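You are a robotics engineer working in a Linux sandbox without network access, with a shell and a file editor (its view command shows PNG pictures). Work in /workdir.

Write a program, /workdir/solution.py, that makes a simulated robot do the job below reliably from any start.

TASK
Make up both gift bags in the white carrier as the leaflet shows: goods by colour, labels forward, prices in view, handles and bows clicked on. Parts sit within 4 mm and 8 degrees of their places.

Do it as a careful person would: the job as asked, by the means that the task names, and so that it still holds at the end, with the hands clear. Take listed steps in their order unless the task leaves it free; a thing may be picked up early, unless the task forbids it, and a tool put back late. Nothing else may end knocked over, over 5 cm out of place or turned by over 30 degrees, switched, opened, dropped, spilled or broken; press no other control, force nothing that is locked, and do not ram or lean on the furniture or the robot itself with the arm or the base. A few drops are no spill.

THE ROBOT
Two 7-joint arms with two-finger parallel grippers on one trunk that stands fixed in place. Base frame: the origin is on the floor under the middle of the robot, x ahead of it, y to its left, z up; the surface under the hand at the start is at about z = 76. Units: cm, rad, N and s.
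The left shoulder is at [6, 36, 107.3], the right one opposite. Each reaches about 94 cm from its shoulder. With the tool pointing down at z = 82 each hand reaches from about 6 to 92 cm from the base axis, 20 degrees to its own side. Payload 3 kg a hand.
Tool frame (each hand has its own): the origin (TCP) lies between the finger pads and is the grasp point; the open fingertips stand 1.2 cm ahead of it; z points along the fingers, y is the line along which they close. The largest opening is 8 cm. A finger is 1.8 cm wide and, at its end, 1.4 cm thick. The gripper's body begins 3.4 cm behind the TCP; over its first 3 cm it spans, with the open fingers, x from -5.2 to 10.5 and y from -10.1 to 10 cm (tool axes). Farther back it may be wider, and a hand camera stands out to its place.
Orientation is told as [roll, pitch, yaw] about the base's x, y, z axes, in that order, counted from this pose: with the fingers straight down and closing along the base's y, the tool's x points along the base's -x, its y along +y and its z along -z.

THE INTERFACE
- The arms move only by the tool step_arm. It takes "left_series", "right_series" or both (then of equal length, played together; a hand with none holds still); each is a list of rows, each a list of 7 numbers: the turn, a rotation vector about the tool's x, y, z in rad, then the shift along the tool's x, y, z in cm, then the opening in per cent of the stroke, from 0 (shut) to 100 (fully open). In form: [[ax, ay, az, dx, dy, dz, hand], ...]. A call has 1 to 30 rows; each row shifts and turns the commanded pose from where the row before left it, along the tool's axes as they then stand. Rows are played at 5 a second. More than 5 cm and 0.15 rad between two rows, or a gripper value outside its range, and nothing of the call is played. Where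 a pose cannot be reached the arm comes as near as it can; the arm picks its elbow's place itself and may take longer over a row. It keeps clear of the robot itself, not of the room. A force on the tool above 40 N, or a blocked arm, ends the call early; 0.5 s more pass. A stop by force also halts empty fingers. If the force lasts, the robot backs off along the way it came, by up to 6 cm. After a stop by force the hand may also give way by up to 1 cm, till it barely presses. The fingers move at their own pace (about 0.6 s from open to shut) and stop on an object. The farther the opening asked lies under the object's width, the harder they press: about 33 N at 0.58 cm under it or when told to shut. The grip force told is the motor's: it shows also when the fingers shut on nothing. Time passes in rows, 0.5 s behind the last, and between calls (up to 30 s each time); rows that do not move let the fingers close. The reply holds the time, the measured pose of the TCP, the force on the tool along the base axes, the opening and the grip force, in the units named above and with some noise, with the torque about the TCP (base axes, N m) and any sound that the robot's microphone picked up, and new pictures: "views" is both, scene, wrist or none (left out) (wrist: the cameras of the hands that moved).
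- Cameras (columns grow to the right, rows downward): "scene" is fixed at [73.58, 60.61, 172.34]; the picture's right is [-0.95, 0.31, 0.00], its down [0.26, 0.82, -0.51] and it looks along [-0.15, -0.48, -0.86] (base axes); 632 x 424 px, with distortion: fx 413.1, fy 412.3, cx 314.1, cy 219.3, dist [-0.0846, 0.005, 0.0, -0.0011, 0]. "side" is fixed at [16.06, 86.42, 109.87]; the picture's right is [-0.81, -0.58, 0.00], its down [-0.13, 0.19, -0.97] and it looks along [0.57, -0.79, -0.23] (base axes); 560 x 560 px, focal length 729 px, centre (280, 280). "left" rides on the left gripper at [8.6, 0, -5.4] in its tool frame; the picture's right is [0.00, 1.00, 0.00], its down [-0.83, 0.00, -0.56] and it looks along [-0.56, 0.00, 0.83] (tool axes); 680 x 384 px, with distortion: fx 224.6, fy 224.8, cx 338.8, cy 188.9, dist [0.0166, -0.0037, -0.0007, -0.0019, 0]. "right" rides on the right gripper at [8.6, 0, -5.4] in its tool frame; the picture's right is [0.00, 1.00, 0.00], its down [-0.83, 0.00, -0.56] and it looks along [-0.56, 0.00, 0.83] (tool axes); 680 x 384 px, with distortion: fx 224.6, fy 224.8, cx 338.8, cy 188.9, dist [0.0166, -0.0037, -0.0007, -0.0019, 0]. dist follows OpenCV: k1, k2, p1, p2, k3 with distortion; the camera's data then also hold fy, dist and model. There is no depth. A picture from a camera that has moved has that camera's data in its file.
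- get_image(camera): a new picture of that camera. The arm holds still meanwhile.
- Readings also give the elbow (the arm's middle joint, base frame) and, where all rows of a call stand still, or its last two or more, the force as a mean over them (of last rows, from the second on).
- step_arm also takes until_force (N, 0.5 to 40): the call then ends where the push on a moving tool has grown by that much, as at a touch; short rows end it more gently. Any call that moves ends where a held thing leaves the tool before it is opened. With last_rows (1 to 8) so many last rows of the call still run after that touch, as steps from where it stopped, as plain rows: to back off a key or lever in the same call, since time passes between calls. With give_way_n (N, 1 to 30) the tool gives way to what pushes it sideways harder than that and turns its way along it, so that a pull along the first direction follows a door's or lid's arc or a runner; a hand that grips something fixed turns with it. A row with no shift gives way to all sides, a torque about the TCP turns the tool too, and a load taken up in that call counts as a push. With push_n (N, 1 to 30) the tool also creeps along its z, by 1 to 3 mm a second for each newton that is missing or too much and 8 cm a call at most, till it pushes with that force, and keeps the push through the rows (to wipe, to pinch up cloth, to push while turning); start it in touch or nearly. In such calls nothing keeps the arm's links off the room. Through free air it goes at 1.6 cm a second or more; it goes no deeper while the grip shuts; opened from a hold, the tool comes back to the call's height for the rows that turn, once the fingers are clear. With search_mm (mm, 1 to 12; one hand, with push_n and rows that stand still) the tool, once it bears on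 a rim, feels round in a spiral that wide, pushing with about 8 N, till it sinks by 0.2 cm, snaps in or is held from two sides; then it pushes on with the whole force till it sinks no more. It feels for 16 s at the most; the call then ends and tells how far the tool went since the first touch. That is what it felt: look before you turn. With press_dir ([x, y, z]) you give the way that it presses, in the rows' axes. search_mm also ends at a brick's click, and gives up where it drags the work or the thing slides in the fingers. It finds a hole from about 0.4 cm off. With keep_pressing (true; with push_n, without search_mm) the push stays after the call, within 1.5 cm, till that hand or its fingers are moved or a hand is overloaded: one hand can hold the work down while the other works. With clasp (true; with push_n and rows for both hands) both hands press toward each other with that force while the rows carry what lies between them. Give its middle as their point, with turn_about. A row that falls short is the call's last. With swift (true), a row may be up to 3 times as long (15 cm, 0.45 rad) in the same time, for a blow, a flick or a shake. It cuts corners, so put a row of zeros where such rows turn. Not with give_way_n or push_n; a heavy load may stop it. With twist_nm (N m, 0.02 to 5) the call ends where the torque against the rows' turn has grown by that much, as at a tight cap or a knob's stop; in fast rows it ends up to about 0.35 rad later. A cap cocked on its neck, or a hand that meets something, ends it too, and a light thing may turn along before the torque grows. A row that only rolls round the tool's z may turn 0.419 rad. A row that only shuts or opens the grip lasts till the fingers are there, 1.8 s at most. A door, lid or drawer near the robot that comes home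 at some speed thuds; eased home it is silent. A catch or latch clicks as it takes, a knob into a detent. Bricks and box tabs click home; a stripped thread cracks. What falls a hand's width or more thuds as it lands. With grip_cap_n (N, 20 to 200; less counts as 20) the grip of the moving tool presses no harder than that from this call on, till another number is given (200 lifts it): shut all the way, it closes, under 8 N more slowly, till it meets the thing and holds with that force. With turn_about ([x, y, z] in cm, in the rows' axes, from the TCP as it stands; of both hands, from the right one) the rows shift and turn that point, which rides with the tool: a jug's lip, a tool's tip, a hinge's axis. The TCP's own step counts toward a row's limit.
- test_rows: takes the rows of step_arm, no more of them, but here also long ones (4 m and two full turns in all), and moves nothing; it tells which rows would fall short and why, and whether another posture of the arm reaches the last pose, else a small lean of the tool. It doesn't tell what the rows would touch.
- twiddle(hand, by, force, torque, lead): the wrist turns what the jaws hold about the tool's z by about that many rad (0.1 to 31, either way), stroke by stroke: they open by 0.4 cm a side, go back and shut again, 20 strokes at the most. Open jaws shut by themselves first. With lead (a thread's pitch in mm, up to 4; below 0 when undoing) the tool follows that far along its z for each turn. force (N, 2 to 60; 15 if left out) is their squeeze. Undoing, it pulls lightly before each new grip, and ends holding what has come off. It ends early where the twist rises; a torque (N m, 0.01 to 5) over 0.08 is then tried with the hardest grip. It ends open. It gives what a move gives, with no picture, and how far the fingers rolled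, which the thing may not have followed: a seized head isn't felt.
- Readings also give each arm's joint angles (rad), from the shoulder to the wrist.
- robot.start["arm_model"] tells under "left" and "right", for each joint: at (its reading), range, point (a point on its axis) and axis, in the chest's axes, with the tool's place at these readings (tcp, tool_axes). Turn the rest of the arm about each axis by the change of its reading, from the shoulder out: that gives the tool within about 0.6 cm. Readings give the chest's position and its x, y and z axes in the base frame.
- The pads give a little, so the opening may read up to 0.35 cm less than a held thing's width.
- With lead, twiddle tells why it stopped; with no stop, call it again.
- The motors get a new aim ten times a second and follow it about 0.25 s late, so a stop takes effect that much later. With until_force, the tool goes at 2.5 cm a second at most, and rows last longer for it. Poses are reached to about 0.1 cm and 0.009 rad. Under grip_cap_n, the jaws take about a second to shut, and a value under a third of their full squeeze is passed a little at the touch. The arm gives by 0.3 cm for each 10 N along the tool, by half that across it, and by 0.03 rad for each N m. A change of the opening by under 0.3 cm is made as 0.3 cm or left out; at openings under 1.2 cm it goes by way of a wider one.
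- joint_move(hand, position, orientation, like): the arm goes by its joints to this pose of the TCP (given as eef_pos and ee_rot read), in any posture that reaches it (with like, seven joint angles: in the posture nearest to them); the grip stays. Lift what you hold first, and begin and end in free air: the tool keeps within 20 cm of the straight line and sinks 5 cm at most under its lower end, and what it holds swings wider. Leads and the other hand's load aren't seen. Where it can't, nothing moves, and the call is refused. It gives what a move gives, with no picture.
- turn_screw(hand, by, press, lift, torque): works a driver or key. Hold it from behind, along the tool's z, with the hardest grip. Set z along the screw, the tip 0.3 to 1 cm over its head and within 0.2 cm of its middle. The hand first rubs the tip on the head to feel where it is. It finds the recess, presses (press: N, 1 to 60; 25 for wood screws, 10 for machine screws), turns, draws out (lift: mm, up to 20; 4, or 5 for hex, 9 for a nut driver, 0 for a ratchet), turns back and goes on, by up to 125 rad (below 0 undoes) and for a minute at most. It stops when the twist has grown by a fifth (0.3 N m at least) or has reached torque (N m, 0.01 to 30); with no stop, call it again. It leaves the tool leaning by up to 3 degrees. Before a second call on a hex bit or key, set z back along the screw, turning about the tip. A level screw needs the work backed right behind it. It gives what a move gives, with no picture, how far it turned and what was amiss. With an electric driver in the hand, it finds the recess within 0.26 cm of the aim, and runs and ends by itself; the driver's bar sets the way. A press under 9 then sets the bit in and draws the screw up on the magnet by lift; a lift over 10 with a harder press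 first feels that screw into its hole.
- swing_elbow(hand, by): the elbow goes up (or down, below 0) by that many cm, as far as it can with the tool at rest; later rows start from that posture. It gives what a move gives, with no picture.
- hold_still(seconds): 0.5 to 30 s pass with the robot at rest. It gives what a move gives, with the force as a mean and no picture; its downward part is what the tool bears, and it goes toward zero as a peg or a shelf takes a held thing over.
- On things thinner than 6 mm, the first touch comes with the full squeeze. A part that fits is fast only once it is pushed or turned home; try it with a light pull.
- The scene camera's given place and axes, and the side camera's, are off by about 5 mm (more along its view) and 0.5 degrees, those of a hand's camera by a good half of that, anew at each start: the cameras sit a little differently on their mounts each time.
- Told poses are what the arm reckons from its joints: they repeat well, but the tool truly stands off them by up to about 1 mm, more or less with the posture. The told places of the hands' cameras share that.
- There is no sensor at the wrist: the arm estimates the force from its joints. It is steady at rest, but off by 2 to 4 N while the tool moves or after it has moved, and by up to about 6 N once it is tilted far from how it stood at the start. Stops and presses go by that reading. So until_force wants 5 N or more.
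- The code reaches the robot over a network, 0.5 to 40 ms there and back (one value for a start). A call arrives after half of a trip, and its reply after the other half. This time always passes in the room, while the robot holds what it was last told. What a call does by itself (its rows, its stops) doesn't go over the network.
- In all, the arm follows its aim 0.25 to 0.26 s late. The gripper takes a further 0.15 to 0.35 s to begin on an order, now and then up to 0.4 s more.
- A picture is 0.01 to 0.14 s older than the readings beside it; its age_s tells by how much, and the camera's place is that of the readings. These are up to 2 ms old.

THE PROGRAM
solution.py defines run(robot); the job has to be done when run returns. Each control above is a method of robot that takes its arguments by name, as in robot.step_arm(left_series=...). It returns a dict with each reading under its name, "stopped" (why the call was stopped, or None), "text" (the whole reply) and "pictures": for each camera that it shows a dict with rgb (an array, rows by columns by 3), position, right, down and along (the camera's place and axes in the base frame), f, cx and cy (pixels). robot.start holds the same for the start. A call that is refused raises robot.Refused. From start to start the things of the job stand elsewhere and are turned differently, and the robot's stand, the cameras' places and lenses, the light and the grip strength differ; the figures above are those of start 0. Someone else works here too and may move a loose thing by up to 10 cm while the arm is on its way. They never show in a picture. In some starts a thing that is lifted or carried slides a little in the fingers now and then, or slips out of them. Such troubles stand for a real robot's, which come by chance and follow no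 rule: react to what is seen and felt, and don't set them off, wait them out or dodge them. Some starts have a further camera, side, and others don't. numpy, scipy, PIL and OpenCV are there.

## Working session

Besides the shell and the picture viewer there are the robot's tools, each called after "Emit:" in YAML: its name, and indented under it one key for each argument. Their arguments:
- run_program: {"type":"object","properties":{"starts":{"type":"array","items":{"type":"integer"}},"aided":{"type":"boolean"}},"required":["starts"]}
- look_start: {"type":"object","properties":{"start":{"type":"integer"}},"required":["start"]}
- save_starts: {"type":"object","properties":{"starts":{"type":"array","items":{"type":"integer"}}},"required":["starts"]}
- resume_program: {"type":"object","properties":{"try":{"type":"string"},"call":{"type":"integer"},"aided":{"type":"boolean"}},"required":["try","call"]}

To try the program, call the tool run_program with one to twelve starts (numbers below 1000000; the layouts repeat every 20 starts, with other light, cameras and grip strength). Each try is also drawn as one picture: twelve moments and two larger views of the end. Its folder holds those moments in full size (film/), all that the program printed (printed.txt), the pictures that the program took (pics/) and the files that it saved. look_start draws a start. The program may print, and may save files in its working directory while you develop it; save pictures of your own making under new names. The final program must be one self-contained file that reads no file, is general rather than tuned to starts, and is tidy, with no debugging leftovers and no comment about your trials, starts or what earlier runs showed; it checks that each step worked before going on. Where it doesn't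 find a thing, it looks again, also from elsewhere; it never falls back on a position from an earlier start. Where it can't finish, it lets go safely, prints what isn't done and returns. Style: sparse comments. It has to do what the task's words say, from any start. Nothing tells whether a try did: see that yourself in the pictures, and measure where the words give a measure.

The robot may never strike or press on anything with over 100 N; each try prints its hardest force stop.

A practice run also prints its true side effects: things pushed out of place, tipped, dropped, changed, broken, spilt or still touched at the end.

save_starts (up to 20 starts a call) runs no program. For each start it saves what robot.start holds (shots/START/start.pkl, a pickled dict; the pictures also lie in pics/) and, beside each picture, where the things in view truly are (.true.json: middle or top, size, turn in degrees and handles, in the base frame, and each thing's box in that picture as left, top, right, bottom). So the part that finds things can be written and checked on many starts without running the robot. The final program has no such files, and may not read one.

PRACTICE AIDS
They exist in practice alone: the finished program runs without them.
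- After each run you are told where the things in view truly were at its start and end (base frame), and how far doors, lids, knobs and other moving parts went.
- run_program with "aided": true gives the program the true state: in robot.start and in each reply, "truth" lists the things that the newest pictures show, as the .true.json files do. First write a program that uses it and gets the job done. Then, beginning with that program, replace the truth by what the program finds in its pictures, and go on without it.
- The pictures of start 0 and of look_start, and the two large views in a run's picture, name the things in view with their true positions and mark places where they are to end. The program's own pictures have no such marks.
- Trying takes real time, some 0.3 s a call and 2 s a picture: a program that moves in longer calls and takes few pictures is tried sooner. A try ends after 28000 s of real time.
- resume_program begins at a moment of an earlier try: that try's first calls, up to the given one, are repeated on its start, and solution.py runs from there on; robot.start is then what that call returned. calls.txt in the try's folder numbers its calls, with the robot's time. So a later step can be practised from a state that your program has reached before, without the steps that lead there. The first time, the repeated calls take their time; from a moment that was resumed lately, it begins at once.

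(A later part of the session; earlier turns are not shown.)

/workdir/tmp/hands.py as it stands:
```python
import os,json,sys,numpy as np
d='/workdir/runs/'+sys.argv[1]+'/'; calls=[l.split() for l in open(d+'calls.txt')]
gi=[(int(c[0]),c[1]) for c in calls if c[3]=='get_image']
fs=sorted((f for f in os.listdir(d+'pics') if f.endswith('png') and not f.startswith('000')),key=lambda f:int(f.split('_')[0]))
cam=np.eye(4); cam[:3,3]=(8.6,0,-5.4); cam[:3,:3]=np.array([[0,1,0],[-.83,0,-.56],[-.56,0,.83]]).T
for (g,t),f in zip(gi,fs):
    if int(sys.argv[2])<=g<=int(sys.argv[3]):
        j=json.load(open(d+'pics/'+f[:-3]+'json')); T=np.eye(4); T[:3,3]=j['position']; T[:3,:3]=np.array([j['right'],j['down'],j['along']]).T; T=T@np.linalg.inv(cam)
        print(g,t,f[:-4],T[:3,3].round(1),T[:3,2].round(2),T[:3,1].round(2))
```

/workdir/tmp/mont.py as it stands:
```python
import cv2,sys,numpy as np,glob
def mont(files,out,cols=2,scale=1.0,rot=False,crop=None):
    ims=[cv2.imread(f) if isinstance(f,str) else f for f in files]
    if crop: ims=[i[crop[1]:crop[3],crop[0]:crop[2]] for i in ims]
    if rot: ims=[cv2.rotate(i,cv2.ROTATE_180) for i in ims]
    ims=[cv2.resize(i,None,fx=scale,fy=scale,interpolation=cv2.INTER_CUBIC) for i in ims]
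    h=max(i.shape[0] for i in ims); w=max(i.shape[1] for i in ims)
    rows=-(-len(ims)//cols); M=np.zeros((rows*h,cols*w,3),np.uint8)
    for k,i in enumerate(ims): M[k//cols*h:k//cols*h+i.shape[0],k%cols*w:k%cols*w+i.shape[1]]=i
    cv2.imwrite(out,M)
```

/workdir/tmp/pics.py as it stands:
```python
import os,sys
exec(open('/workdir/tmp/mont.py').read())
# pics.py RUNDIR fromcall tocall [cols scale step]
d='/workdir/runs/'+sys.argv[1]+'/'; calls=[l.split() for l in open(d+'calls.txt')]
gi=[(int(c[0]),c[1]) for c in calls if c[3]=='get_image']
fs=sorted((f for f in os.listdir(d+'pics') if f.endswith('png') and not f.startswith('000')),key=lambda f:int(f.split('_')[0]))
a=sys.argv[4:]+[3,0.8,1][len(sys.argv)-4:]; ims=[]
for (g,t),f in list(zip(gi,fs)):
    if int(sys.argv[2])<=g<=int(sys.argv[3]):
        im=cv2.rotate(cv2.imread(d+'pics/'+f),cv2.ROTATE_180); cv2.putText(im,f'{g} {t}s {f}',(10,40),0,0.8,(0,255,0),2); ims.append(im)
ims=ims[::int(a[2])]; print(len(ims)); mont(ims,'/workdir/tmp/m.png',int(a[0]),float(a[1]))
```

Emit:
run_program:
  starts: [231,251,212,213,214,215,216,217,218,219,220,221]

```text
start 231: the program ran to its end; ended at 1327 s after 576 calls; force stops 0; side effects: none; picture: runs/037_start231/film.png
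truly, at the start (base frame, cm): white bag carrier middle [71.4, 4.2, 77.2], turned -92.0 degrees; purple gift tote middle [77.4, 42.7, 81.5], turned -90.0 degrees; violet shower gel middle [61.8, -37.9, 85.3], turned -90.0 degrees; violet body mist middle [90.4, -3.5, 78.3], turned 178.0 degrees; purple rose pouf middle [61.1, 27.7, 81.4], turned -90.0 degrees; price flag middle [75.7, 27.0, 81.5], turned -90.0 degrees; orange gift tote middle [63.6, 42.7, 81.5], turned -90.0 degrees; citrus shower gel middle [70.0, -37.9, 85.3], turned -90.0 degrees; citrus body mist middle [61.8, -29.4, 86.5], turned -90.0 degrees; orange rose pouf middle [68.7, 27.7, 81.4], turned -90.0 degrees; price flag middle [81.2, 27.0, 81.5], turned -90.0 degrees; purple tote handle middle [79.8, -28.5, 85.0], turned -90.0 degrees; purple clip bow middle [56.9, -12.2, 77.5], turned 99.0 degrees; orange tote handle middle [85.3, -28.5, 85.0], turned -90.0 degrees; orange clip bow middle [59.2, -21.7, 78.7], turned -80.0 degrees; bottle board middle [72.8, -28.5, 78.4], turned -90.0 degrees
truly, at the end (base frame, cm): white bag carrier middle [71.4, 4.2, 77.2], turned -92.0 degrees; purple gift tote middle [71.8, 13.1, 81.7], turned -92.0 degrees; violet shower gel middle [74.5, 15.7, 85.9], turned -91.0 degrees; violet body mist middle [74.3, 9.4, 87.1], turned -92.0 degrees; purple rose pouf middle [69.3, 15.1, 86.1], turned -92.0 degrees; price flag middle [66.6, -8.7, 86.2], turned -93.0 degrees; orange gift tote middle [71.1, -4.5, 81.7], turned -93.0 degrees; citrus shower gel middle [73.9, -2.1, 85.9], turned -95.0 degrees; citrus body mist middle [73.4, -8.3, 87.1], turned -95.0 degrees; orange rose pouf middle [68.6, -2.5, 86.1], turned -93.0 degrees; price flag middle [67.4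, 8.9, 86.2], turned -92.0 degrees; purple tote handle middle [71.8, 13.1, 91.8], turned -92.0 degrees; purple clip bow middle [71.7, 13.1, 102.2], turned -90.0 degrees; orange tote handle middle [71.1, -4.5, 91.8], turned -93.0 degrees; orange clip bow middle [71.1, -4.5, 102.2], turned -93.0 degrees; empty gift bag back handle middle [71.5, -64.8, 100.7], turned -88.0 degrees
the purple mist is not where it was
Both bags are made up.

start 251: the program ran to its end; ended at 1309 s after 576 calls; force stops 0; side effects: none; picture: runs/037_start251/film.png
truly, at the start (base frame, cm): white bag carrier middle [71.4, 4.2, 77.2], turned -92.0 degrees; purple gift tote middle [77.4, 42.7, 81.5], turned -90.0 degrees; violet shower gel middle [61.8, -37.9, 85.3], turned -90.0 degrees; violet body mist middle [90.4, -3.5, 78.3], turned 178.0 degrees; purple rose pouf middle [61.1, 27.7, 81.4], turned -90.0 degrees; price flag middle [75.7, 27.0, 81.5], turned -90.0 degrees; orange gift tote middle [63.6, 42.7, 81.5], turned -90.0 degrees; citrus shower gel middle [70.0, -37.9, 85.3], turned -90.0 degrees; citrus body mist middle [61.8, -29.4, 86.5], turned -90.0 degrees; orange rose pouf middle [68.7, 27.7, 81.4], turned -90.0 degrees; price flag middle [81.2, 27.0, 81.5], turned -90.0 degrees; purple tote handle middle [79.8, -28.5, 85.0], turned -90.0 degrees; purple clip bow middle [56.9, -12.2, 77.5], turned 99.0 degrees; orange tote handle middle [85.3, -28.5, 85.0], turned -90.0 degrees; orange clip bow middle [59.2, -21.7, 78.7], turned -80.0 degrees; bag board middle [70.5, 36.5, 77.5], turned -90.0 degrees
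truly, at the end (base frame, cm): white bag carrier middle [71.4, 4.2, 77.2], turned -92.0 degrees; purple gift tote middle [71.7, 13.1, 81.7], turned -92.0 degrees; violet shower gel middle [74.5, 15.8, 85.9], turned -90.0 degrees; violet body mist middle [74.1, 9.3, 87.1], turned -91.0 degrees; purple rose pouf middle [69.2, 15.1, 86.1], turned -94.0 degrees; price flag middle [66.6, -8.7, 86.2], turned -92.0 degrees; orange gift tote middle [71.0, -4.5, 81.7], turned -92.0 degrees; citrus shower gel middle [73.8, -2.0, 85.9], turned -95.0 degrees; citrus body mist middle [73.4, -8.2, 87.1], turned -92.0 degrees; orange rose pouf middle [68.5, -2.4, 86.1], turned -92.0 degrees; price flag middle [67.2, 8.8, 86.2], turned -92.0 degrees; purple tote handle middle [71.7, 13.1, 91.8], turned -93.0 degrees; purple clip bow middle [71.7, 13.1, 102.2], turned -91.0 degrees; orange tote handle middle [71.0, -4.5, 91.8], turned -92.0 degrees; orange clip bow middle [71.0, -4.5, 102.2], turned -92.0 degrees; empty gift bag back handle middle [71.5, -64.8, 100.7], turned -88.0 degrees
the purple mist is not where it was
Both bags are made up.

start 212: the program ran to its end; ended at 1164 s after 544 calls; force stops 0; side effects: none; picture: runs/037_start212/film.png
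truly, at the start (base frame, cm): white bag carrier middle [77.4, 4.4, 77.2], turned -90.0 degrees; purple gift tote middle [82.4, 42.7, 81.5], turned -90.0 degrees; violet shower gel middle [66.8, -37.6, 85.3], turned -94.0 degrees; violet body mist middle [81.1, -29.7, 86.5], turned -91.0 degrees; purple rose pouf middle [66.1, 27.7, 81.4], turned -90.0 degrees; price flag middle [80.7, 27.0, 81.5], turned -90.0 degrees; orange gift tote middle [68.6, 42.7, 81.5], turned -90.0 degrees; citrus shower gel middle [75.0, -38.1, 85.3], turned -94.0 degrees; citrus body mist middle [69.3, -30.5, 86.5], turned -3.0 degrees; orange rose pouf middle [73.7, 27.7, 81.4], turned -90.0 degrees; price flag middle [86.2, 27.0, 81.5], turned -90.0 degrees; purple tote handle middle [85.4, -29.3, 85.0], turned -94.0 degrees; purple clip bow middle [67.9, -20.0, 80.9], turned -94.0 degrees; orange tote handle middle [90.9, -29.7, 85.0], turned -94.0 degrees; orange clip bow middle [78.0, -23.4, 78.8], turned 48.0 degrees; bottle board middle [78.4, -28.9, 78.4], turned -94.0 degrees
truly, at the end (base frame, cm): white bag carrier middle [77.4, 4.4, 77.2], turned -90.0 degrees; purple gift tote middle [77.5, 13.0, 81.7], turned -90.0 degrees; violet shower gel middle [80.1, 15.7, 85.9], turned -89.0 degrees; violet body mist middle [80.1, 9.3, 87.1], turned -89.0 degrees; purple rose pouf middle [74.8, 14.9, 86.1], turned -90.0 degrees; price flag middle [73.2, -8.8, 86.2], turned -90.0 degrees; orange gift tote middle [77.5, -4.4, 81.7], turned -90.0 degrees; citrus shower gel middle [80.1, -1.9, 85.9], turned -94.0 degrees; citrus body mist middle [80.0, -8.2, 87.1], turned -91.0 degrees; orange rose pouf middle [74.9, -2.5, 86.1], turned -90.0 degrees; price flag middle [73.1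, 8.6, 86.2], turned -91.0 degrees; purple tote handle middle [77.5, 13.0, 91.8], turned -90.0 degrees; purple clip bow middle [77.4, 13.0, 102.2], turned -90.0 degrees; orange tote handle middle [77.5, -4.4, 91.8], turned -90.0 degrees; orange clip bow middle [77.5, -4.4, 102.2], turned -88.0 degrees; water glass middle [65.0, -58.3, 81.3], turned -90.0 degrees
Both bags are made up.

start 213: the program ran to its end; ended at 1357 s after 591 calls; force stops 0; side effects: none; picture: runs/037_start213/film.png
truly, at the start (base frame, cm): white bag carrier middle [72.6, 4.4, 77.2], turned -89.0 degrees; purple gift tote middle [76.2, 45.8, 81.5], turned 89.0 degrees; violet shower gel middle [61.3, -31.6, 85.3], turned -7.0 degrees; violet body mist middle [77.3, -24.7, 86.5], turned 171.0 degrees; purple rose pouf middle [61.1, 27.7, 81.4], turned -90.0 degrees; price flag middle [75.7, 27.0, 81.5], turned -90.0 degrees; orange gift tote middle [63.6, 42.7, 81.5], turned -90.0 degrees; citrus shower gel middle [73.3, -32.1, 85.3], turned 19.0 degrees; citrus body mist middle [60.8, -12.2, 85.7], turned -81.0 degrees; orange rose pouf middle [68.7, 27.7, 81.4], turned -90.0 degrees; price flag middle [81.2, 27.0, 81.5], turned -90.0 degrees; purple tote handle middle [81.5, -29.8, 85.0], turned -91.0 degrees; purple clip bow middle [59.2, -22.2, 77.9], turned 63.0 degrees; orange tote handle middle [87.0, -29.9, 85.0], turned -91.0 degrees; orange clip bow middle [71.9, -21.3, 80.9], turned -91.0 degrees; bottle board middle [74.5, -29.6, 78.4], turned -91.0 degrees
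truly, at the end (base frame, cm): white bag carrier middle [72.6, 4.4, 77.2], turned -89.0 degrees; purple gift tote middle [72.4, 13.3, 81.7], turned -89.0 degrees; violet shower gel middle [75.0, 16.1, 85.9], turned -86.0 degrees; violet body mist middle [75.1, 9.7, 87.1], turned -88.0 degrees; purple rose pouf middle [69.9, 15.1, 86.1], turned -89.0 degrees; price flag middle [68.6, -8.8, 86.2], turned -89.0 degrees; orange gift tote middle [72.8, -4.4, 81.7], turned -89.0 degrees; citrus shower gel middle [75.5, -1.8, 85.9], turned -91.0 degrees; citrus body mist middle [75.3, -8.0, 87.1], turned -89.0 degrees; orange rose pouf middle [70.2, -2.4, 86.1], turned -89.0 degrees; price flag middle [67.8, 8.9, 86.2], turned -89.0 degrees; purple tote handle middle [72.4, 13.3, 91.8], turned -89.0 degrees; purple clip bow middle [72.4, 13.3, 102.2], turned -87.0 degrees; orange tote handle middle [72.8, -4.4, 91.8], turned -89.0 degrees; orange clip bow middle [72.8, -4.4, 102.2], turned -91.0 degrees; empty gift bag back handle middle [71.5, -64.8, 100.7], turned -88.0 degrees
the orange mist is not where it was
the purple bow could not be taken
Both bags are made up.

start 214: the program ran to its end; ended at 1348 s after 628 calls; force stops 0; side effects: none; picture: runs/037_start214/film.png
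truly, at the start (base frame, cm): white bag carrier middle [79.6, -10.2, 77.2], turned -92.0 degrees; purple gift tote middle [82.4, 27.7, 81.5], turned -90.0 degrees; violet shower gel middle [66.8, -52.9, 85.3], turned -90.0 degrees; violet body mist middle [76.9, -45.8, 86.5], turned 8.0 degrees; purple rose pouf middle [66.1, 12.7, 81.4], turned -90.0 degrees; price flag middle [80.7, 12.0, 81.5], turned -90.0 degrees; orange gift tote middle [68.6, 27.7, 81.5], turned -90.0 degrees; citrus shower gel middle [75.0, -52.9, 85.3], turned -90.0 degrees; citrus body mist middle [66.8, -44.4, 86.5], turned -90.0 degrees; orange rose pouf middle [73.7, 12.7, 81.4], turned -90.0 degrees; price flag middle [86.2, 12.0, 81.5], turned -90.0 degrees; purple tote handle middle [84.8, -43.5, 85.0], turned -90.0 degrees; purple clip bow middle [61.5, -34.0, 77.8], turned -114.0 degrees; orange tote handle middle [90.3, -43.5, 85.0], turned -90.0 degrees; orange clip bow middle [75.0, -35.3, 80.9], turned -90.0 degrees; bag board middle [75.5, 21.5, 77.5], turned -90.0 degrees
truly, at the end (base frame, cm): white bag carrier middle [79.6, -10.2, 77.2], turned -92.0 degrees; purple gift tote middle [80.0, -1.5, 81.7], turned -92.0 degrees; violet shower gel middle [82.8, 1.0, 85.9], turned -92.0 degrees; violet body mist middle [82.6, -5.3, 87.1], turned -91.0 degrees; purple rose pouf middle [77.5, 0.5, 86.1], turned -92.0 degrees; price flag middle [74.8, -23.1, 86.2], turned -92.0 degrees; orange gift tote middle [79.2, -18.9, 81.7], turned -92.0 degrees; citrus shower gel middle [81.9, -16.3, 85.9], turned -93.0 degrees; citrus body mist middle [81.6, -22.6, 87.1], turned -91.0 degrees; orange rose pouf middle [76.6, -17.0, 86.1], turned -90.0 degrees; price flag middle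 [75.2, -5.7, 86.2], turned -92.0 degrees; purple tote handle middle [80.0, -1.5, 91.8], turned -92.0 degrees; purple clip bow middle [80.0, -1.5, 102.2], turned -90.0 degrees; orange tote handle middle [79.2, -18.9, 91.8], turned -92.0 degrees; orange clip bow middle [79.2, -18.9, 102.2], turned -92.0 degrees; 25 dollar hang tag middle [63.8, 48.7, 76.0], turned 177.0 degrees
Both bags are made up.

start 215: the program ran to its end; ended at 1135 s after 528 calls; force stops 0; side effects: none; picture: runs/037_start215/film.png
truly, at the start (base frame, cm): white bag carrier middle [66.4, 5.7, 77.2], turned -83.0 degrees; purple gift tote middle [71.1, 45.1, 81.5], turned -89.0 degrees; violet shower gel middle [57.7, -36.6, 85.3], turned -92.0 degrees; violet body mist middle [66.2, -28.3, 86.5], turned -92.0 degrees; purple rose pouf middle [55.1, 29.8, 81.4], turned -89.0 degrees; price flag middle [69.8, 29.4, 81.5], turned -89.0 degrees; orange gift tote middle [57.3, 44.8, 81.5], turned -89.0 degrees; citrus shower gel middle [65.9, -36.8, 85.3], turned -92.0 degrees; citrus body mist middle [59.2, -29.4, 86.5], turned -87.0 degrees; orange rose pouf middle [62.7, 29.9, 81.4], turned -89.0 degrees; price flag middle [75.2, 29.5, 81.5], turned -89.0 degrees; purple tote handle middle [76.0, -27.7, 85.0], turned -92.0 degrees; purple clip bow middle [54.6, -18.9, 78.1], turned 77.0 degrees; orange tote handle middle [81.5, -27.9, 85.0], turned -92.0 degrees; orange clip bow middle [68.7, -22.9, 78.2], turned -163.0 degrees; bottle board middle [69.0, -27.5, 78.4], turned -92.0 degrees
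truly, at the end (base frame, cm): white bag carrier middle [66.4, 5.7, 77.2], turned -83.0 degrees; purple gift tote middle [65.4, 14.3, 81.7], turned -83.0 degrees; violet shower gel middle [67.7, 17.3, 85.9], turned -81.0 degrees; violet body mist middle [68.5, 10.9, 87.1], turned -82.0 degrees; purple rose pouf middle [62.5, 16.0, 86.1], turned -84.0 degrees; price flag middle [63.5, -7.8, 86.2], turned -83.0 degrees; orange gift tote middle [67.6, -2.9, 81.7], turned -83.0 degrees; citrus shower gel middle [69.8, 0.0, 85.9], turned -82.0 degrees; citrus body mist middle [70.4, -6.3, 87.1], turned -83.0 degrees; orange rose pouf middle [64.7, -1.4, 86.1], turned -84.0 degrees; price flag middle [61.4, 9.4, 86.2], turned -83.0 degrees; purple tote handle middle [65.4, 14.3, 91.8], turned -83.0 degrees; purple clip bow middle [65.4, 14.3, 102.2], turned -84.0 degrees; orange tote handle middle [67.6, -2.9, 91.8], turned -84.0 degrees; orange clip bow middle [67.5, -2.9, 102.2], turned -84.0 degrees; empty gift bag back handle middle [66.5, -64.8, 100.7], turned -88.0 degrees
no free way for the right hand
Both bags are made up.

start 216: the program ran to its end; ended at 1563 s after 716 calls; force stops 0; side effects: none; picture: runs/037_start216/film.png
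truly, at the start (base frame, cm): white bag carrier middle [79.0, -11.0, 77.2], turned -90.0 degrees; purple gift tote middle [82.4, 27.7, 81.5], turned -90.0 degrees; violet shower gel middle [66.8, -52.9, 85.3], turned -90.0 degrees; violet body mist middle [79.9, -44.2, 86.5], turned -137.0 degrees; purple rose pouf middle [64.0, 6.4, 80.6], turned 178.0 degrees; price flag middle [80.7, 12.0, 81.5], turned -90.0 degrees; orange gift tote middle [68.6, 27.7, 81.5], turned -90.0 degrees; citrus shower gel middle [75.0, -52.9, 85.3], turned -90.0 degrees; citrus body mist middle [66.8, -44.4, 86.5], turned -90.0 degrees; orange rose pouf middle [73.7, 12.7, 81.4], turned -90.0 degrees; price flag middle [86.2, 12.0, 81.5], turned -90.0 degrees; purple tote handle middle [84.8, -43.5, 85.0], turned -90.0 degrees; purple clip bow middle [63.3, -34.1, 78.4], turned -129.0 degrees; orange tote handle middle [90.3, -43.5, 85.0], turned -90.0 degrees; orange clip bow middle [76.3, -31.2, 78.5], turned 167.0 degrees; 25 dollar hang tag middle [63.8, 48.7, 76.0], turned 177.0 degrees
truly, at the end (base frame, cm): white bag carrier middle [79.0, -11.0, 77.2], turned -90.0 degrees; purple gift tote middle [78.9, -2.2, 81.7], turned -90.0 degrees; violet shower gel middle [81.4, 0.3, 85.9], turned -94.0 degrees; violet body mist middle [81.4, -6.0, 87.1], turned -90.0 degrees; purple rose pouf middle [76.4, -0.3, 86.1], turned -91.0 degrees; price flag middle [74.5, -24.2, 86.2], turned -90.0 degrees; orange gift tote middle [79.1, -19.8, 81.7], turned -90.0 degrees; citrus shower gel middle [81.8, -17.0, 85.9], turned -91.0 degrees; citrus body mist middle [81.6, -23.4, 87.1], turned -88.0 degrees; orange rose pouf middle [76.4, -17.9, 86.1], turned -90.0 degrees; price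 flag middle [74.3, -6.6, 86.2], turned -90.0 degrees; purple tote handle middle [78.9, -2.2, 91.8], turned -90.0 degrees; purple clip bow middle [78.9, -2.2, 102.2], turned -90.0 degrees; orange tote handle middle [79.1, -19.8, 91.8], turned -90.0 degrees; orange clip bow middle [79.1, -19.8, 102.2], turned -90.0 degrees; 25 dollar hang tag middle [63.8, 48.7, 76.0], turned 177.0 degrees
stopped in row 4 (left hand): the held thing left the tool; the commanded pose is now the measured one
the orange pouf slipped out of the hand
Both bags are made up.

start 217: the program ran to its end; ended at 1075 s after 513 calls; force stops 0; side effects: none; picture: runs/037_start217/film.png
truly, at the start (base frame, cm): white bag carrier middle [74.0, -6.0, 77.2], turned -90.0 degrees; purple gift tote middle [77.4, 32.7, 81.5], turned -90.0 degrees; violet shower gel middle [62.1, -47.9, 85.3], turned -88.0 degrees; violet body mist middle [69.9, -39.0, 86.5], turned -88.0 degrees; purple rose pouf middle [61.1, 17.7, 81.4], turned -90.0 degrees; price flag middle [75.7, 17.0, 81.5], turned -90.0 degrees; orange gift tote middle [63.6, 32.7, 81.5], turned -90.0 degrees; citrus shower gel middle [70.3, -47.5, 85.3], turned -88.0 degrees; citrus body mist middle [61.7, -39.4, 86.5], turned -88.0 degrees; orange rose pouf middle [68.7, 17.7, 81.4], turned -90.0 degrees; price flag middle [81.2, 17.0, 81.5], turned -90.0 degrees; purple tote handle middle [79.7, -37.7, 85.0], turned -88.0 degrees; purple clip bow middle [61.3, -25.5, 78.3], turned 175.0 degrees; orange tote handle middle [85.2, -37.5, 85.0], turned -88.0 degrees; orange clip bow middle [69.5, -29.9, 80.9], turned -88.0 degrees; bottle board middle [72.7, -38.0, 78.4], turned -88.0 degrees
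truly, at the end (base frame, cm): white bag carrier middle [74.0, -6.0, 77.2], turned -90.0 degrees; purple gift tote middle [74.1, 2.8, 81.7], turned -90.0 degrees; violet shower gel middle [76.7, 5.6, 85.9], turned -87.0 degrees; violet body mist middle [76.8, -1.0, 87.1], turned -91.0 degrees; purple rose pouf middle [71.5, 4.7, 86.1], turned -88.0 degrees; price flag middle [69.7, -19.1, 86.2], turned -90.0 degrees; orange gift tote middle [74.0, -14.7, 81.7], turned -90.0 degrees; citrus shower gel middle [76.7, -12.1, 85.9], turned -91.0 degrees; citrus body mist middle [76.4, -18.4, 87.1], turned -89.0 degrees; orange rose pouf middle [71.4, -12.8, 86.1], turned -91.0 degrees; price flag middle [69.9, -1.6, 86.2], turned -90.0 degrees; purple tote handle middle [74.1, 2.8, 91.8], turned -90.0 degrees; purple clip bow middle [74.1, 2.8, 102.2], turned -89.0 degrees; orange tote handle middle [74.0, -14.7, 91.8], turned -90.0 degrees; orange clip bow middle [74.0, -14.7, 102.2], turned -89.0 degrees; 25 dollar hang tag middle [58.8, 53.7, 76.0], turned 177.0 degrees
stopped in row 4 (right hand): the held thing left the tool; the commanded pose is now the measured one
the purple pouf slipped out of the hand
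Both bags are made up.

start 218: the program ran to its end; ended at 1790 s after 773 calls; force stops 0; side effects: violet bow on the floor; picture: runs/037_start218/film.png
truly, at the start (base frame, cm): white bag carrier middle [73.9, -11.0, 77.2], turned -90.0 degrees; purple gift tote middle [77.4, 27.7, 81.5], turned -90.0 degrees; violet shower gel middle [62.6, -53.0, 85.3], turned -93.0 degrees; violet body mist middle [75.9, -44.8, 86.5], turned 146.0 degrees; purple rose pouf middle [63.7, 22.7, 81.4], turned -175.0 degrees; price flag middle [75.7, 12.0, 81.5], turned -90.0 degrees; orange gift tote middle [63.5, 34.7, 81.5], turned -90.0 degrees; citrus shower gel middle [74.0, -53.2, 85.3], turned 131.0 degrees; citrus body mist middle [63.0, -44.5, 86.5], turned -93.0 degrees; orange rose pouf middle [61.5, 5.1, 80.6], turned 78.0 degrees; price flag middle [81.2, 12.0, 81.5], turned -90.0 degrees; purple tote handle middle [81.1, -44.4, 85.0], turned -93.0 degrees; purple clip bow middle [59.3, -34.4, 78.0], turned 71.0 degrees; orange tote handle middle [86.6, -44.7, 85.0], turned -93.0 degrees; orange clip bow middle [71.6, -35.8, 80.9], turned -93.0 degrees; bag board middle [70.5, 21.5, 77.5], turned -90.0 degrees
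truly, at the end (base frame, cm): white bag carrier middle [73.9, -11.0, 77.2], turned -90.0 degrees; purple gift tote middle [74.0, -2.3, 81.7], turned -90.0 degrees; violet shower gel middle [76.7, 0.4, 85.9], turned -89.0 degrees; violet body mist middle [76.6, -6.1, 87.1], turned -91.0 degrees; purple rose pouf middle [71.4, -0.4, 86.1], turned -90.0 degrees; price flag middle [69.3, -24.1, 86.2], turned -91.0 degrees; orange gift tote middle [73.9, -19.7, 81.7], turned -90.0 degrees; citrus shower gel middle [76.5, -17.0, 85.9], turned -90.0 degrees; citrus body mist middle [76.4, -23.4, 87.1], turned -89.0 degrees; orange rose pouf middle [71.2, -17.8, 86.1], turned -93.0 degrees; price flag middle [69.6, -6.7, 86.2], turned -90.0 degrees; purple tote handle middle [74.0, -2.3, 91.8], turned -90.0 degrees; purple clip bow middle [26.8, -13.1, 1.4], turned 38.0 degrees; orange tote handle middle [73.9, -19.7, 91.8], turned -90.0 degrees; orange clip bow middle [73.8, -19.7, 102.2], turned -88.0 degrees; 25 dollar hang tag middle [58.8, 48.7, 76.0], turned 177.0 degrees
the purple bow is not where it was
the purple bow cannot be handled as it is
the purple bow cannot be handled as it is
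the purple bow cannot be handled as it is
the purple bow cannot be handled as it is
the orange bow could not be taken
the orange bow could not be taken
the orange bow is not where it was
stopped in row 15 (right hand): the held thing left the tool; the commanded pose is now the measured one
the purple bow is not where it was
the purple bow cannot be handled as it is
the purple bow cannot be handled as it is
the purple bow cannot be handled as it is
the purple bow cannot be handled as it is
the purple bow cannot be handled as it is
the purple bow cannot be handled as it is
the purple bow cannot be handled as it is
the purple bow cannot be handled as it is
the purple bow cannot be handled as it is
Not done: purple bow onto purple handle

start 219: the program ran to its end; ended at 1986 s after 823 calls; force stops 0; side effects: none; picture: runs/037_start219/film.png
truly, at the start (base frame, cm): white bag carrier middle [69.0, 9.0, 77.2], turned -90.0 degrees; purple gift tote middle [72.4, 47.7, 81.5], turned -90.0 degrees; violet shower gel middle [56.8, -32.9, 85.3], turned -90.0 degrees; violet body mist middle [80.7, 0.7, 78.3], turned 3.0 degrees; purple rose pouf middle [56.1, 32.7, 81.4], turned -90.0 degrees; price flag middle [70.7, 32.0, 81.5], turned -90.0 degrees; orange gift tote middle [57.3, 49.1, 81.5], turned 70.0 degrees; citrus shower gel middle [67.1, -33.2, 85.3], turned -10.0 degrees; citrus body mist middle [66.8, -25.6, 86.5], turned -123.0 degrees; orange rose pouf middle [63.7, 32.7, 81.4], turned -90.0 degrees; price flag middle [76.2, 32.0, 81.5], turned -90.0 degrees; purple tote handle middle [74.8, -23.5, 85.0], turned -90.0 degrees; purple clip bow middle [57.7, -10.5, 78.2], turned 172.0 degrees; orange tote handle middle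 [80.3, -23.5, 85.0], turned -90.0 degrees; orange clip bow middle [65.0, -15.3, 80.9], turned -90.0 degrees; bottle board middle [67.8, -23.5, 78.4], turned -90.0 degrees
truly, at the end (base frame, cm): white bag carrier middle [69.1, 9.0, 77.2], turned -90.0 degrees; purple gift tote middle [69.1, 17.9, 81.7], turned -90.0 degrees; violet shower gel middle [71.8, 20.6, 85.9], turned -87.0 degrees; violet body mist middle [71.8, 14.1, 87.1], turned -91.0 degrees; purple rose pouf middle [66.5, 19.9, 86.1], turned -90.0 degrees; price flag middle [64.3, -4.1, 86.2], turned -90.0 degrees; orange gift tote middle [69.0, 0.2, 81.7], turned -90.0 degrees; citrus shower gel middle [71.5, 2.7, 85.9], turned -93.0 degrees; citrus body mist middle [71.5, -3.4, 87.1], turned -90.0 degrees; orange rose pouf middle [66.4, 2.1, 86.1], turned -89.0 degrees; price flag middle [64.5, 13.5, 86.2], turned -90.0 degrees; purple tote handle middle [69.1, 17.9, 91.8], turned -90.0 degrees; purple clip bow middle [69.1, 17.9, 102.2], turned -88.0 degrees; orange tote handle middle [75.9, 3.5, 82.0], turned 114.0 degrees; orange clip bow middle [65.0, -15.6, 80.9], turned -92.0 degrees; empty gift bag back handle middle [66.5, -59.8, 100.7], turned -88.0 degrees
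stopped in row 10 (right hand): the held thing left the tool; the commanded pose is now the measured one
the orange handle slipped out of the hand
the orange handle cannot be handled as it is
the orange handle cannot be handled as it is
the orange handle cannot be handled as it is
the orange handle cannot be handled as it is
the orange handle cannot be handled as it is
the orange handle cannot be handled as it is
the orange handle cannot be handled as it is
the orange handle cannot be handled as it is
the orange handle cannot be handled as it is
the orange handle cannot be handled as it is
the orange handle cannot be handled as it is
the orange handle cannot be handled as it is
the orange handle cannot be handled as it is
the purple bow slipped out of the hand
Not done: orange handle onto orange tote, orange bow onto orange handle

start 220: the program ran to its end; ended at 1028 s after 489 calls; force stops 0; side effects: none; picture: runs/037_start220/film.png
truly, at the start (base frame, cm): white bag carrier middle [72.5, -0.7, 77.2], turned -87.0 degrees; purple gift tote middle [77.4, 37.7, 81.5], turned -90.0 degrees; violet shower gel middle [61.8, -42.9, 85.3], turned -90.0 degrees; violet body mist middle [86.1, -17.3, 85.7], turned 94.0 degrees; purple rose pouf middle [61.1, 22.7, 81.4], turned -90.0 degrees; price flag middle [75.7, 22.0, 81.5], turned -90.0 degrees; orange gift tote middle [62.9, 43.7, 81.5], turned -76.0 degrees; citrus shower gel middle [74.1, -43.1, 85.3], turned -137.0 degrees; citrus body mist middle [59.8, -33.9, 86.5], turned -38.0 degrees; orange rose pouf middle [68.7, 22.7, 81.4], turned -90.0 degrees; price flag middle [81.2, 22.0, 81.5], turned -90.0 degrees; purple tote handle middle [79.8, -33.5, 85.0], turned -90.0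 degrees; purple clip bow middle [56.9, -16.1, 77.3], turned -105.0 degrees; orange tote handle middle [85.3, -33.5, 85.0], turned -90.0 degrees; orange clip bow middle [70.0, -25.3, 80.9], turned -90.0 degrees; bag board middle [70.5, 31.5, 77.5], turned -90.0 degrees
truly, at the end (base frame, cm): white bag carrier middle [72.5, -0.7, 77.2], turned -87.0 degrees; purple gift tote middle [72.1, 8.0, 81.7], turned -87.0 degrees; violet shower gel middle [74.7, 10.9, 85.9], turned -87.0 degrees; violet body mist middle [74.9, 4.4, 87.1], turned -90.0 degrees; purple rose pouf middle [69.5, 9.8, 86.1], turned -91.0 degrees; price flag middle [68.7, -14.0, 86.2], turned -87.0 degrees; orange gift tote middle [73.0, -9.4, 81.7], turned -87.0 degrees; citrus shower gel middle [75.5, -6.5, 85.9], turned -87.0 degrees; citrus body mist middle [75.7, -12.9, 87.1], turned -85.0 degrees; orange rose pouf middle [70.4, -7.6, 86.1], turned -90.0 degrees; price flag middle [68.1, 3.5, 86.2], turned -87.0 degrees; purple tote handle middle [72.1, 8.0, 91.8], turned -87.0 degrees; purple clip bow middle [72.1, 8.0, 102.2], turned -87.0 degrees; orange tote handle middle [73.0, -9.4, 91.8], turned -87.0 degrees; orange clip bow middle [73.0, -9.4, 102.2], turned -87.0 degrees; water glass middle [60.0, -63.3, 81.3], turned -90.0 degrees
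Both bags are made up.

start 221: the program ran to its end; ended at 1231 s after 548 calls; force stops 0; side effects: none; picture: runs/037_start221/film.png
truly, at the start (base frame, cm): white bag carrier middle [74.0, -1.0, 77.2], turned -90.0 degrees; purple gift tote middle [77.4, 37.7, 81.5], turned -90.0 degrees; violet shower gel middle [61.8, -42.9, 85.3], turned -90.0 degrees; violet body mist middle [83.8, -21.6, 86.5], turned -97.0 degrees; purple rose pouf middle [61.1, 22.7, 81.4], turned -90.0 degrees; price flag middle [75.7, 22.0, 81.5], turned -90.0 degrees; orange gift tote middle [63.6, 37.7, 81.5], turned -90.0 degrees; citrus shower gel middle [70.0, -42.9, 85.3], turned -90.0 degrees; citrus body mist middle [59.3, -33.7, 86.5], turned 50.0 degrees; orange rose pouf middle [68.7, 22.7, 81.4], turned -90.0 degrees; price flag middle [81.2, 22.0, 81.5], turned -90.0 degrees; purple tote handle middle [79.8, -33.5, 85.0], turned -90.0 degrees; purple clip bow middle [57.3, -21.5, 77.9], turned 78.0 degrees; orange tote handle middle [85.3, -33.5, 85.0], turned -90.0 degrees; orange clip bow middle [67.3, -24.2, 78.8], turned -97.0 degrees; bag board middle [70.5, 31.5, 77.5], turned -90.0 degrees
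truly, at the end (base frame, cm): white bag carrier middle [74.0, -1.0, 77.2], turned -90.0 degrees; purple gift tote middle [74.1, 7.8, 81.7], turned -90.0 degrees; violet shower gel middle [76.8, 10.6, 85.9], turned -85.0 degrees; violet body mist middle [76.8, 4.0, 87.1], turned -91.0 degrees; purple rose pouf middle [71.6, 9.7, 86.1], turned -92.0 degrees; price flag middle [69.7, -14.2, 86.2], turned -90.0 degrees; orange gift tote middle [73.9, -9.8, 81.7], turned -90.0 degrees; citrus shower gel middle [76.5, -7.1, 85.9], turned -91.0 degrees; citrus body mist middle [76.6, -13.6, 87.1], turned -93.0 degrees; orange rose pouf middle [71.3, -7.9, 86.1], turned -90.0 degrees; price flag middle [69.4, 3.4, 86.2], turned -90.0 degrees; purple tote handle middle [74.1, 7.8, 91.8], turned -89.0 degrees; purple clip bow middle [74.1, 7.8, 102.2], turned -89.0 degrees; orange tote handle middle [73.9, -9.8, 91.8], turned -89.0 degrees; orange clip bow middle [73.9, -9.8, 102.2], turned -88.0 degrees; empty gift bag back handle middle [71.5, -69.8, 100.7], turned -88.0 degrees
Both bags are made up.
```

```bash
cd /workdir
python - <<'EOF'
d='runs/037_start218/'
calls=[l.split() for l in open(d+'calls.txt')]
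print(len(calls))
EOF
python tmp/hands.py 037_start218 440 773 | awk '{print $1,$2,$3,$4,$5,$6,$7}' | tr '\n' ';' | cut -c1-7000
```

```text
773
440 951.9 489_right [56. -3.3 85.5] [-0.07;443 962.3 492_right [58.6 -1.8 86.1] [;446 970.7 495_right [ 56.8 -10.2 84.8];448 975.6 497_right [55.8 -4.4 85.5] [-0.07;451 991.1 500_right [54. -7.7 95.7] [;453 996.2 502_right [50.5 12.2 85.5] [;455 1001.9 504_right [ 60.1 -15.3 93.1];457 1006.3 507_right [62. -3.7 97.1] [;460 1016.5 510_right [46.2 3.9 86.5] [;465 1026.1 515_left [ 52. 46.3 102.6];467 1028.5 517_left [ 66.3 40.6 105.7];469 1033.0 519_left [47.1 26.5 99.6] [;471 1037.2 521_left [ 71.2 24.9 105.9];473 1040.8 523_left [ 53.5 10.3 101.8];475 1043.8 525_left [ 68.1 8. 104.;477 1046.5 527_left [ 50.6 9.8 100.9];479 1049.1 529_left [ 62.7 29.8 109.7];482 1053.7 532_right [ 51.9 -46.4 102.5];484 1056.0 534_right [ 66.3 -40.7 105.6];486 1060.6 537_right [ 47. -26.6 99.6];488 1064.3 539_right [ 71.2 -25.1 105.8];490 1067.7 541_right [ 53.6 -10.4 101.9];492 1070.7 543_right [ 68.3 -8.1 104.;494 1073.4 545_right [ 50.7 -9.8 101.;496 1076.0 547_right [ 62.7 -30. 109.6];499 1092.2 550_left [79.8 29.3 93.1] [;502 1099.9 553_left [77.5 49.2 90.8] [;504 1103.1 555_left [ 82.4 40.8 113.9];507 1110.7 558_left [77.4 49.2 90.6] [;509 1115.0 560_left [68.2 26.4 93.4] [;512 1120.3 564_left [ 52. 46.3 102.6];514 1122.6 566_left [ 66.3 40.4 105.6];516 1126.4 568_left [47.1 26.4 99.5] [;518 1130.1 570_left [ 71.2 24.8 105.8];520 1133.7 572_left [ 53.5 10.2 101.7];522 1136.6 574_left [ 68.2 7.9 103.9];524 1139.4 576_left [ 50.6 9.7 100.8];526 1141.9 578_left [ 62.7 29.8 109.6];529 1146.5 581_right [ 51.9 -46.3 102.4];531 1148.8 583_right [ 66.2 -40.7 105.5];533 1153.4 585_right [ 47.1 -26.5 99.6];535 1157.5 587_right [ 71.2 -25. 105.8];537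 1160.9 589_right [ 53.6 -10.4 101.9];539 1163.8 591_right [ 68.3 -8.2 104.1];541 1166.5 593_right [ 50.7 -9.8 101.;543 1169.1 595_right [ 62.7 -30. 109.6];546 1184.0 599_left [81.3 12.5 98.6] [;548 1187.0 601_left [75.3 19.6 89.9] [;550 1193.0 603_left [ 76.2 1.5 103.4];553 1203.8 606_left [77.3 50.2 88.5] [;556 1211.8 609_left [65.7 6.8 93.3] [;559 1221.8 612_left [81.3 12.7 98.5] [;561 1225.0 614_left [75.2 19.8 90. ];563 1230.8 616_left [ 76.2 1.6 103.4];566 1241.3 619_left [77.3 50.4 88.4] [;569 1250.6 623_left [63.1 6.3 87.4] [;574 1263.0 628_right [ 72.9 -34.6 89.7];576 1266.9 630_right [ 72.2 -36.4 89.8];579 1276.3 633_right [ 71. -33.7 90.4];581 1280.9 635_right [ 64.9 -35.7 88.;583 1287.0 637_right [ 72.2 -36.4 89.8];585 1294.0 639_right [ 71. -36.2 88.8];593 1306.7 647_right [ 64.9 -37.4 95.6];595 1312.2 649_right [ 78.7 -37.5 95.5];597 1315.8 652_right [ 71.6 -49.7 89.9];600 1324.0 655_right [ 58.4 -22.2 85.2];602 1330.8 657_right [ 78.6 -37.5 95.4];604 1335.7 659_right [ 72. -34.1 89.8];607 1343.8 662_right [ 71. -33.5 90.5];610 1353.0 665_right [ 72.1 -36.3 89.9];612 1359.2 667_right [ 70.7 -35.9 89.9];614 1363.4 669_right [ 70.2 -40.5 88.5];616 1371.1 671_right [ 70.9 -37.7 88.5];624 1384.4 679_right [ 65.7 -39.3 95.7];626 1389.4 682_right [ 78.7 -37.6 95.5];628 1396.3 684_right [ 58.3 -22.4 85.5];631 1403.9 687_right [ 75.3 -49.2 89.8];633 1407.2 689_right [ 61.8 -45.7 90.1];635 1409.7 691_right [ 71.6 -36.1 89.9];637 1415.3 693_right [ 74.9 -38.3 88.9];640 1423.9 696_right [ 76. -37.6 89.5];643 1431.3 699_right [ 65. -35.3 88.3];645 1437.2 701_right [ 71.3 -33.1 90.6];648 1448.8 704_right [ 71.4 -39.1 87.7];651 1456.8 707_right [ 71.3 -39.2 87.9];659 1470.2 716_right [ 73.7 -20.6 107.9];661 1475.4 718_left [ 73.7 -13. 108.2];664 1487.1 721_left [ 63.8 -22.7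 97.8];667 1499.3 724_left [ 73.7 -13. 108.2];676 1510.9 733_left [ 73.7 -12.9 108.2];677 1510.9 734_right [ 74.1 -23.6 109.1];681 1524.7 738_left [81.2 12.8 98.7] [;683 1527.7 740_left [75.1 19.8 90.1] [;685 1533.7 742_left [ 76.1 1.7 103.5];688 1544.5 746_left [77.3 50.4 88.4] [;691 1553.9 749_left [63.1 6.3 87.6] [;696 1567.0 754_left [77.7 18.4 93.2] [;698 1570.4 756_left [81.5 11.3 98.8] [;701 1578.3 759_left [77.3 50.4 88.5] [;704 1586.3 762_left [65.7 7. 93.5] [;706 1592.7 764_left [ 76.1 1.6 103.7];709 1604.1 767_left [81.3 12.8 98.8] [;711 1607.3 769_left [75.3 19.9 90.2] [;713 1611.7 771_left [ 79. 4.6 106.;715 1618.7 773_left [77.3 50.3 88.6] [;717 1625.8 776_left [ 79.1 4.6 106.;720 1636.1 779_left [81.3 12.9 98.9] [;722 1639.2 781_left [75.3 19.9 90.2] [;724 1643.6 783_left [ 79.1 4.6 106.1];726 1650.6 785_left [77.4 50.5 88.6] [;728 1657.6 787_left [ 79.1 4.7 106.;731 1668.7 790_left [81.4 13. 98.9] [;733 1671.7 792_left [75.3 19.9 90.3] [;735 1676.0 794_left [ 79.1 4.7 106.1];737 1683.0 796_left [77.4 50.6 88.6] [;739 1690.1 798_left [ 79.2 4.7 106.;742 1700.6 801_left [81.4 13. 98.9] [;744 1703.5 803_left [75.3 20. 90.3] [;746 1707.9 805_left [ 79.3 4.8 106.1];748 1714.9 808_left [77.5 50.6 88.7] [;750 1722.1 810_left [ 79.2 4.8 106.;753 1732.2 813_left [81.4 13.1 98.8] [;755 1735.2 815_left [75.3 20.1 90.3] [;757 1739.6 817_left [ 79.1 4.8 106.1];759 1746.6 819_left [77.4 50.7 88.6] [;761 1753.6 821_left [ 79.1 4.9 106.1];764 1764.0 824_left [81.2 13. 98.9] [;766 1767.0 826_left [75.2 20. 90.3] [;768 1771.4 828_left [ 79.1 4.7 106.1];770 1778.4 830_left [77.3 50.6 88.7] [;772 1785.5 832_left [ 79. 4.8 106.1];
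```

View /workdir/runs/037_start218/film.png

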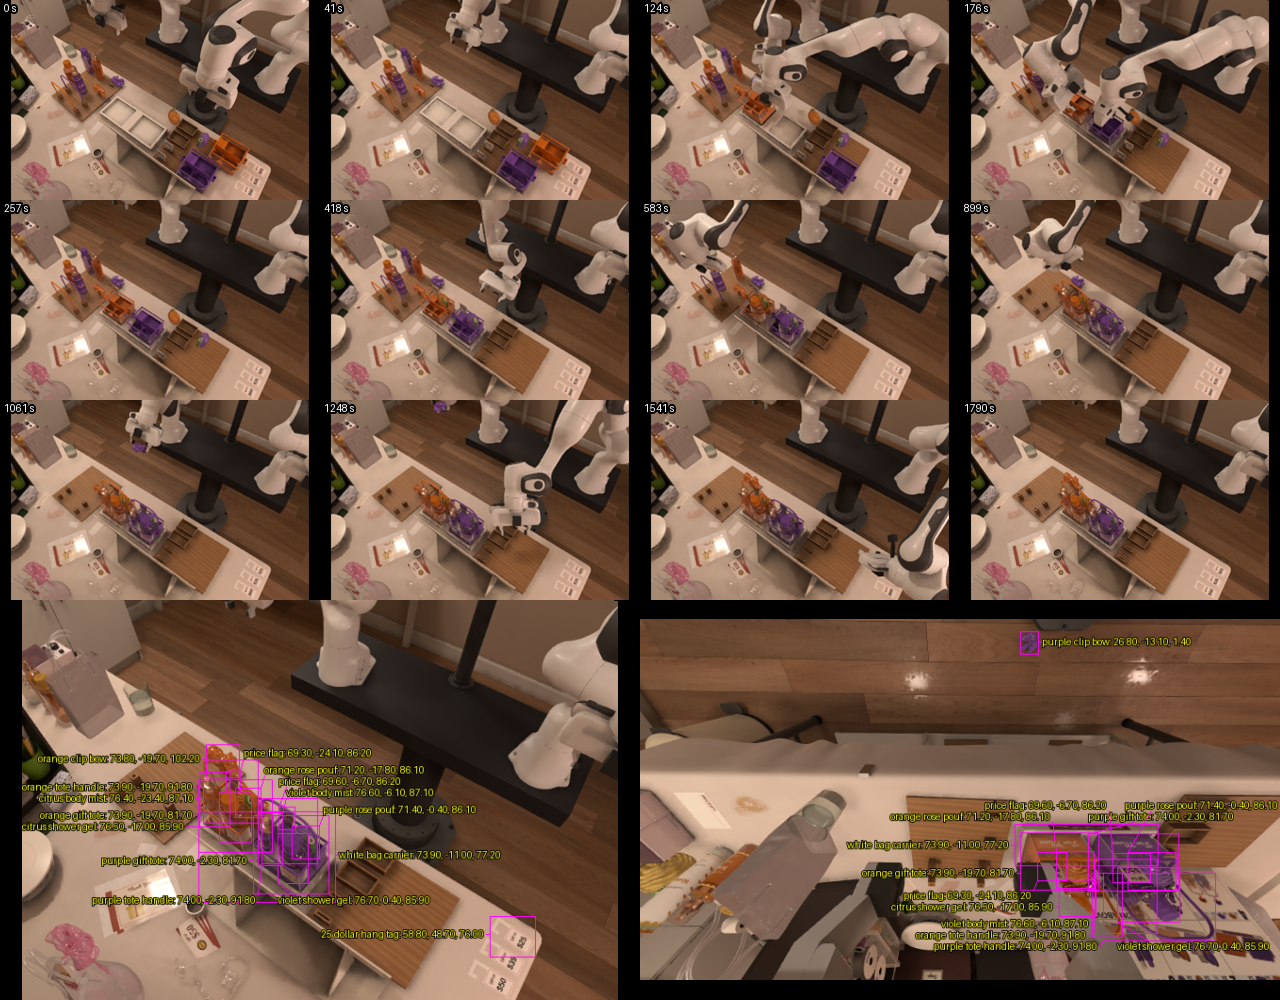

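```bash
cd /workdir && python tmp/hands.py 037_start218 405 460; sed -n 418,452p runs/037_start218/calls.txt | tr '\n' ';';  python tmp/pics.py 037_start218 420 455 3 0.7
```

```text
406 865.4 453_left [ 58.8 -23.9  89.9] [0.95 0.26 0.14] [ 0.26 -0.97 -0.  ]
407 865.4 454_right [ 73.8 -19.6 105.3] [ 0.  0. -1.] [-1.   -0.01 -0.  ]
412 882.4 459_right [ 59.  -32.8  87.1] [-0.1   0.35 -0.93] [-0.97 -0.26  0.01]
414 886.9 461_right [ 58.4 -34.4  84.1] [ 0.33 -0.01 -0.94] [ 0.    1.   -0.01]
416 892.0 463_right [ 59.6 -33.5  84.1] [-0.09 -0.34 -0.94] [ 0.97 -0.26  0.  ]
419 903.8 467_right [ 61.5 -36.5  86.8] [-0.55  0.55 -0.62] [-0.71 -0.7   0.01]
422 911.3 470_right [ 58.4 -34.4  84.1] [ 0.34 -0.01 -0.94] [ 0.    1.   -0.01]
425 921.4 473_right [ 57.3 -36.2  84.3] [ 0.13  0.04 -0.99] [-0.86  0.5  -0.09]
438 945.1 486_right [61.8 -4.3 86.4] [ 0.37  0.   -0.93] [-0.  1.  0.]
440 951.9 489_right [56.  -3.3 85.5] [-0.07  0.02 -1.  ] [-0.26 -0.97  0.  ]
443 962.3 492_right [58.6 -1.8 86.1] [ 0.4  -0.68 -0.62] [ 0.86  0.51 -0.  ]
446 970.7 495_right [ 56.8 -10.2  84.8] [ 0.27  0.49 -0.83] [-0.87  0.5   0.01]
448 975.6 497_right [55.8 -4.4 85.5] [-0.07  0.01 -1.  ] [ 0.   -1.   -0.01]
451 991.1 500_right [54.  -7.7 95.7] [ 0.05  0.04 -1.  ] [-0.5   0.87  0.01]
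453 996.2 502_right [50.5 12.2 85.5] [ 0.47 -0.81 -0.35] [-0.86 -0.51  0.  ]
455 1001.9 504_right [ 60.1 -15.3  93.1] [-0.    0.34 -0.94] [-1. -0.  0.]
457 1006.3 507_right [62.  -3.7 97.1] [ 0.23  0.06 -0.97] [ 0.27 -0.96 -0.  ]
460 1016.5 510_right [46.2  3.9 86.5] [ 0.64 -0.36 -0.67] [0.49 0.87 0.  ]
418 903.8 s step_arm;419 903.8 s get_image;420 910.6 s step_arm;421 911.3 s step_arm;422 911.3 s get_image;423 918.4 s step_arm;424 921.4 s step_arm;425 921.4 s get_image;426 922.5 s step_arm;427 924.4 s step_arm;428 926.1 s step_arm;429 928.4 s step_arm;430 929.9 s step_arm;431 935.5 s step_arm;432 936.4 s step_arm;433 937.7 s step_arm;434 939.9 s step_arm;435 941.2 s step_arm;436 942.9 s step_arm;437 945.1 s step_arm;438 945.1 s get_image;439 951.9 s step_arm;440 951.9 s get_image;441 958.8 s step_arm;442 962.3 s step_arm;443 962.3 s get_image;444 969.2 s step_arm;445 970.7 s step_arm;446 970.7 s get_image;447 975.6 s step_arm;448 975.6 s get_image;449 987.4 s step_arm;450 991.1 s step_arm;451 991.1 s get_image;452 996.2 s step_arm;10
```

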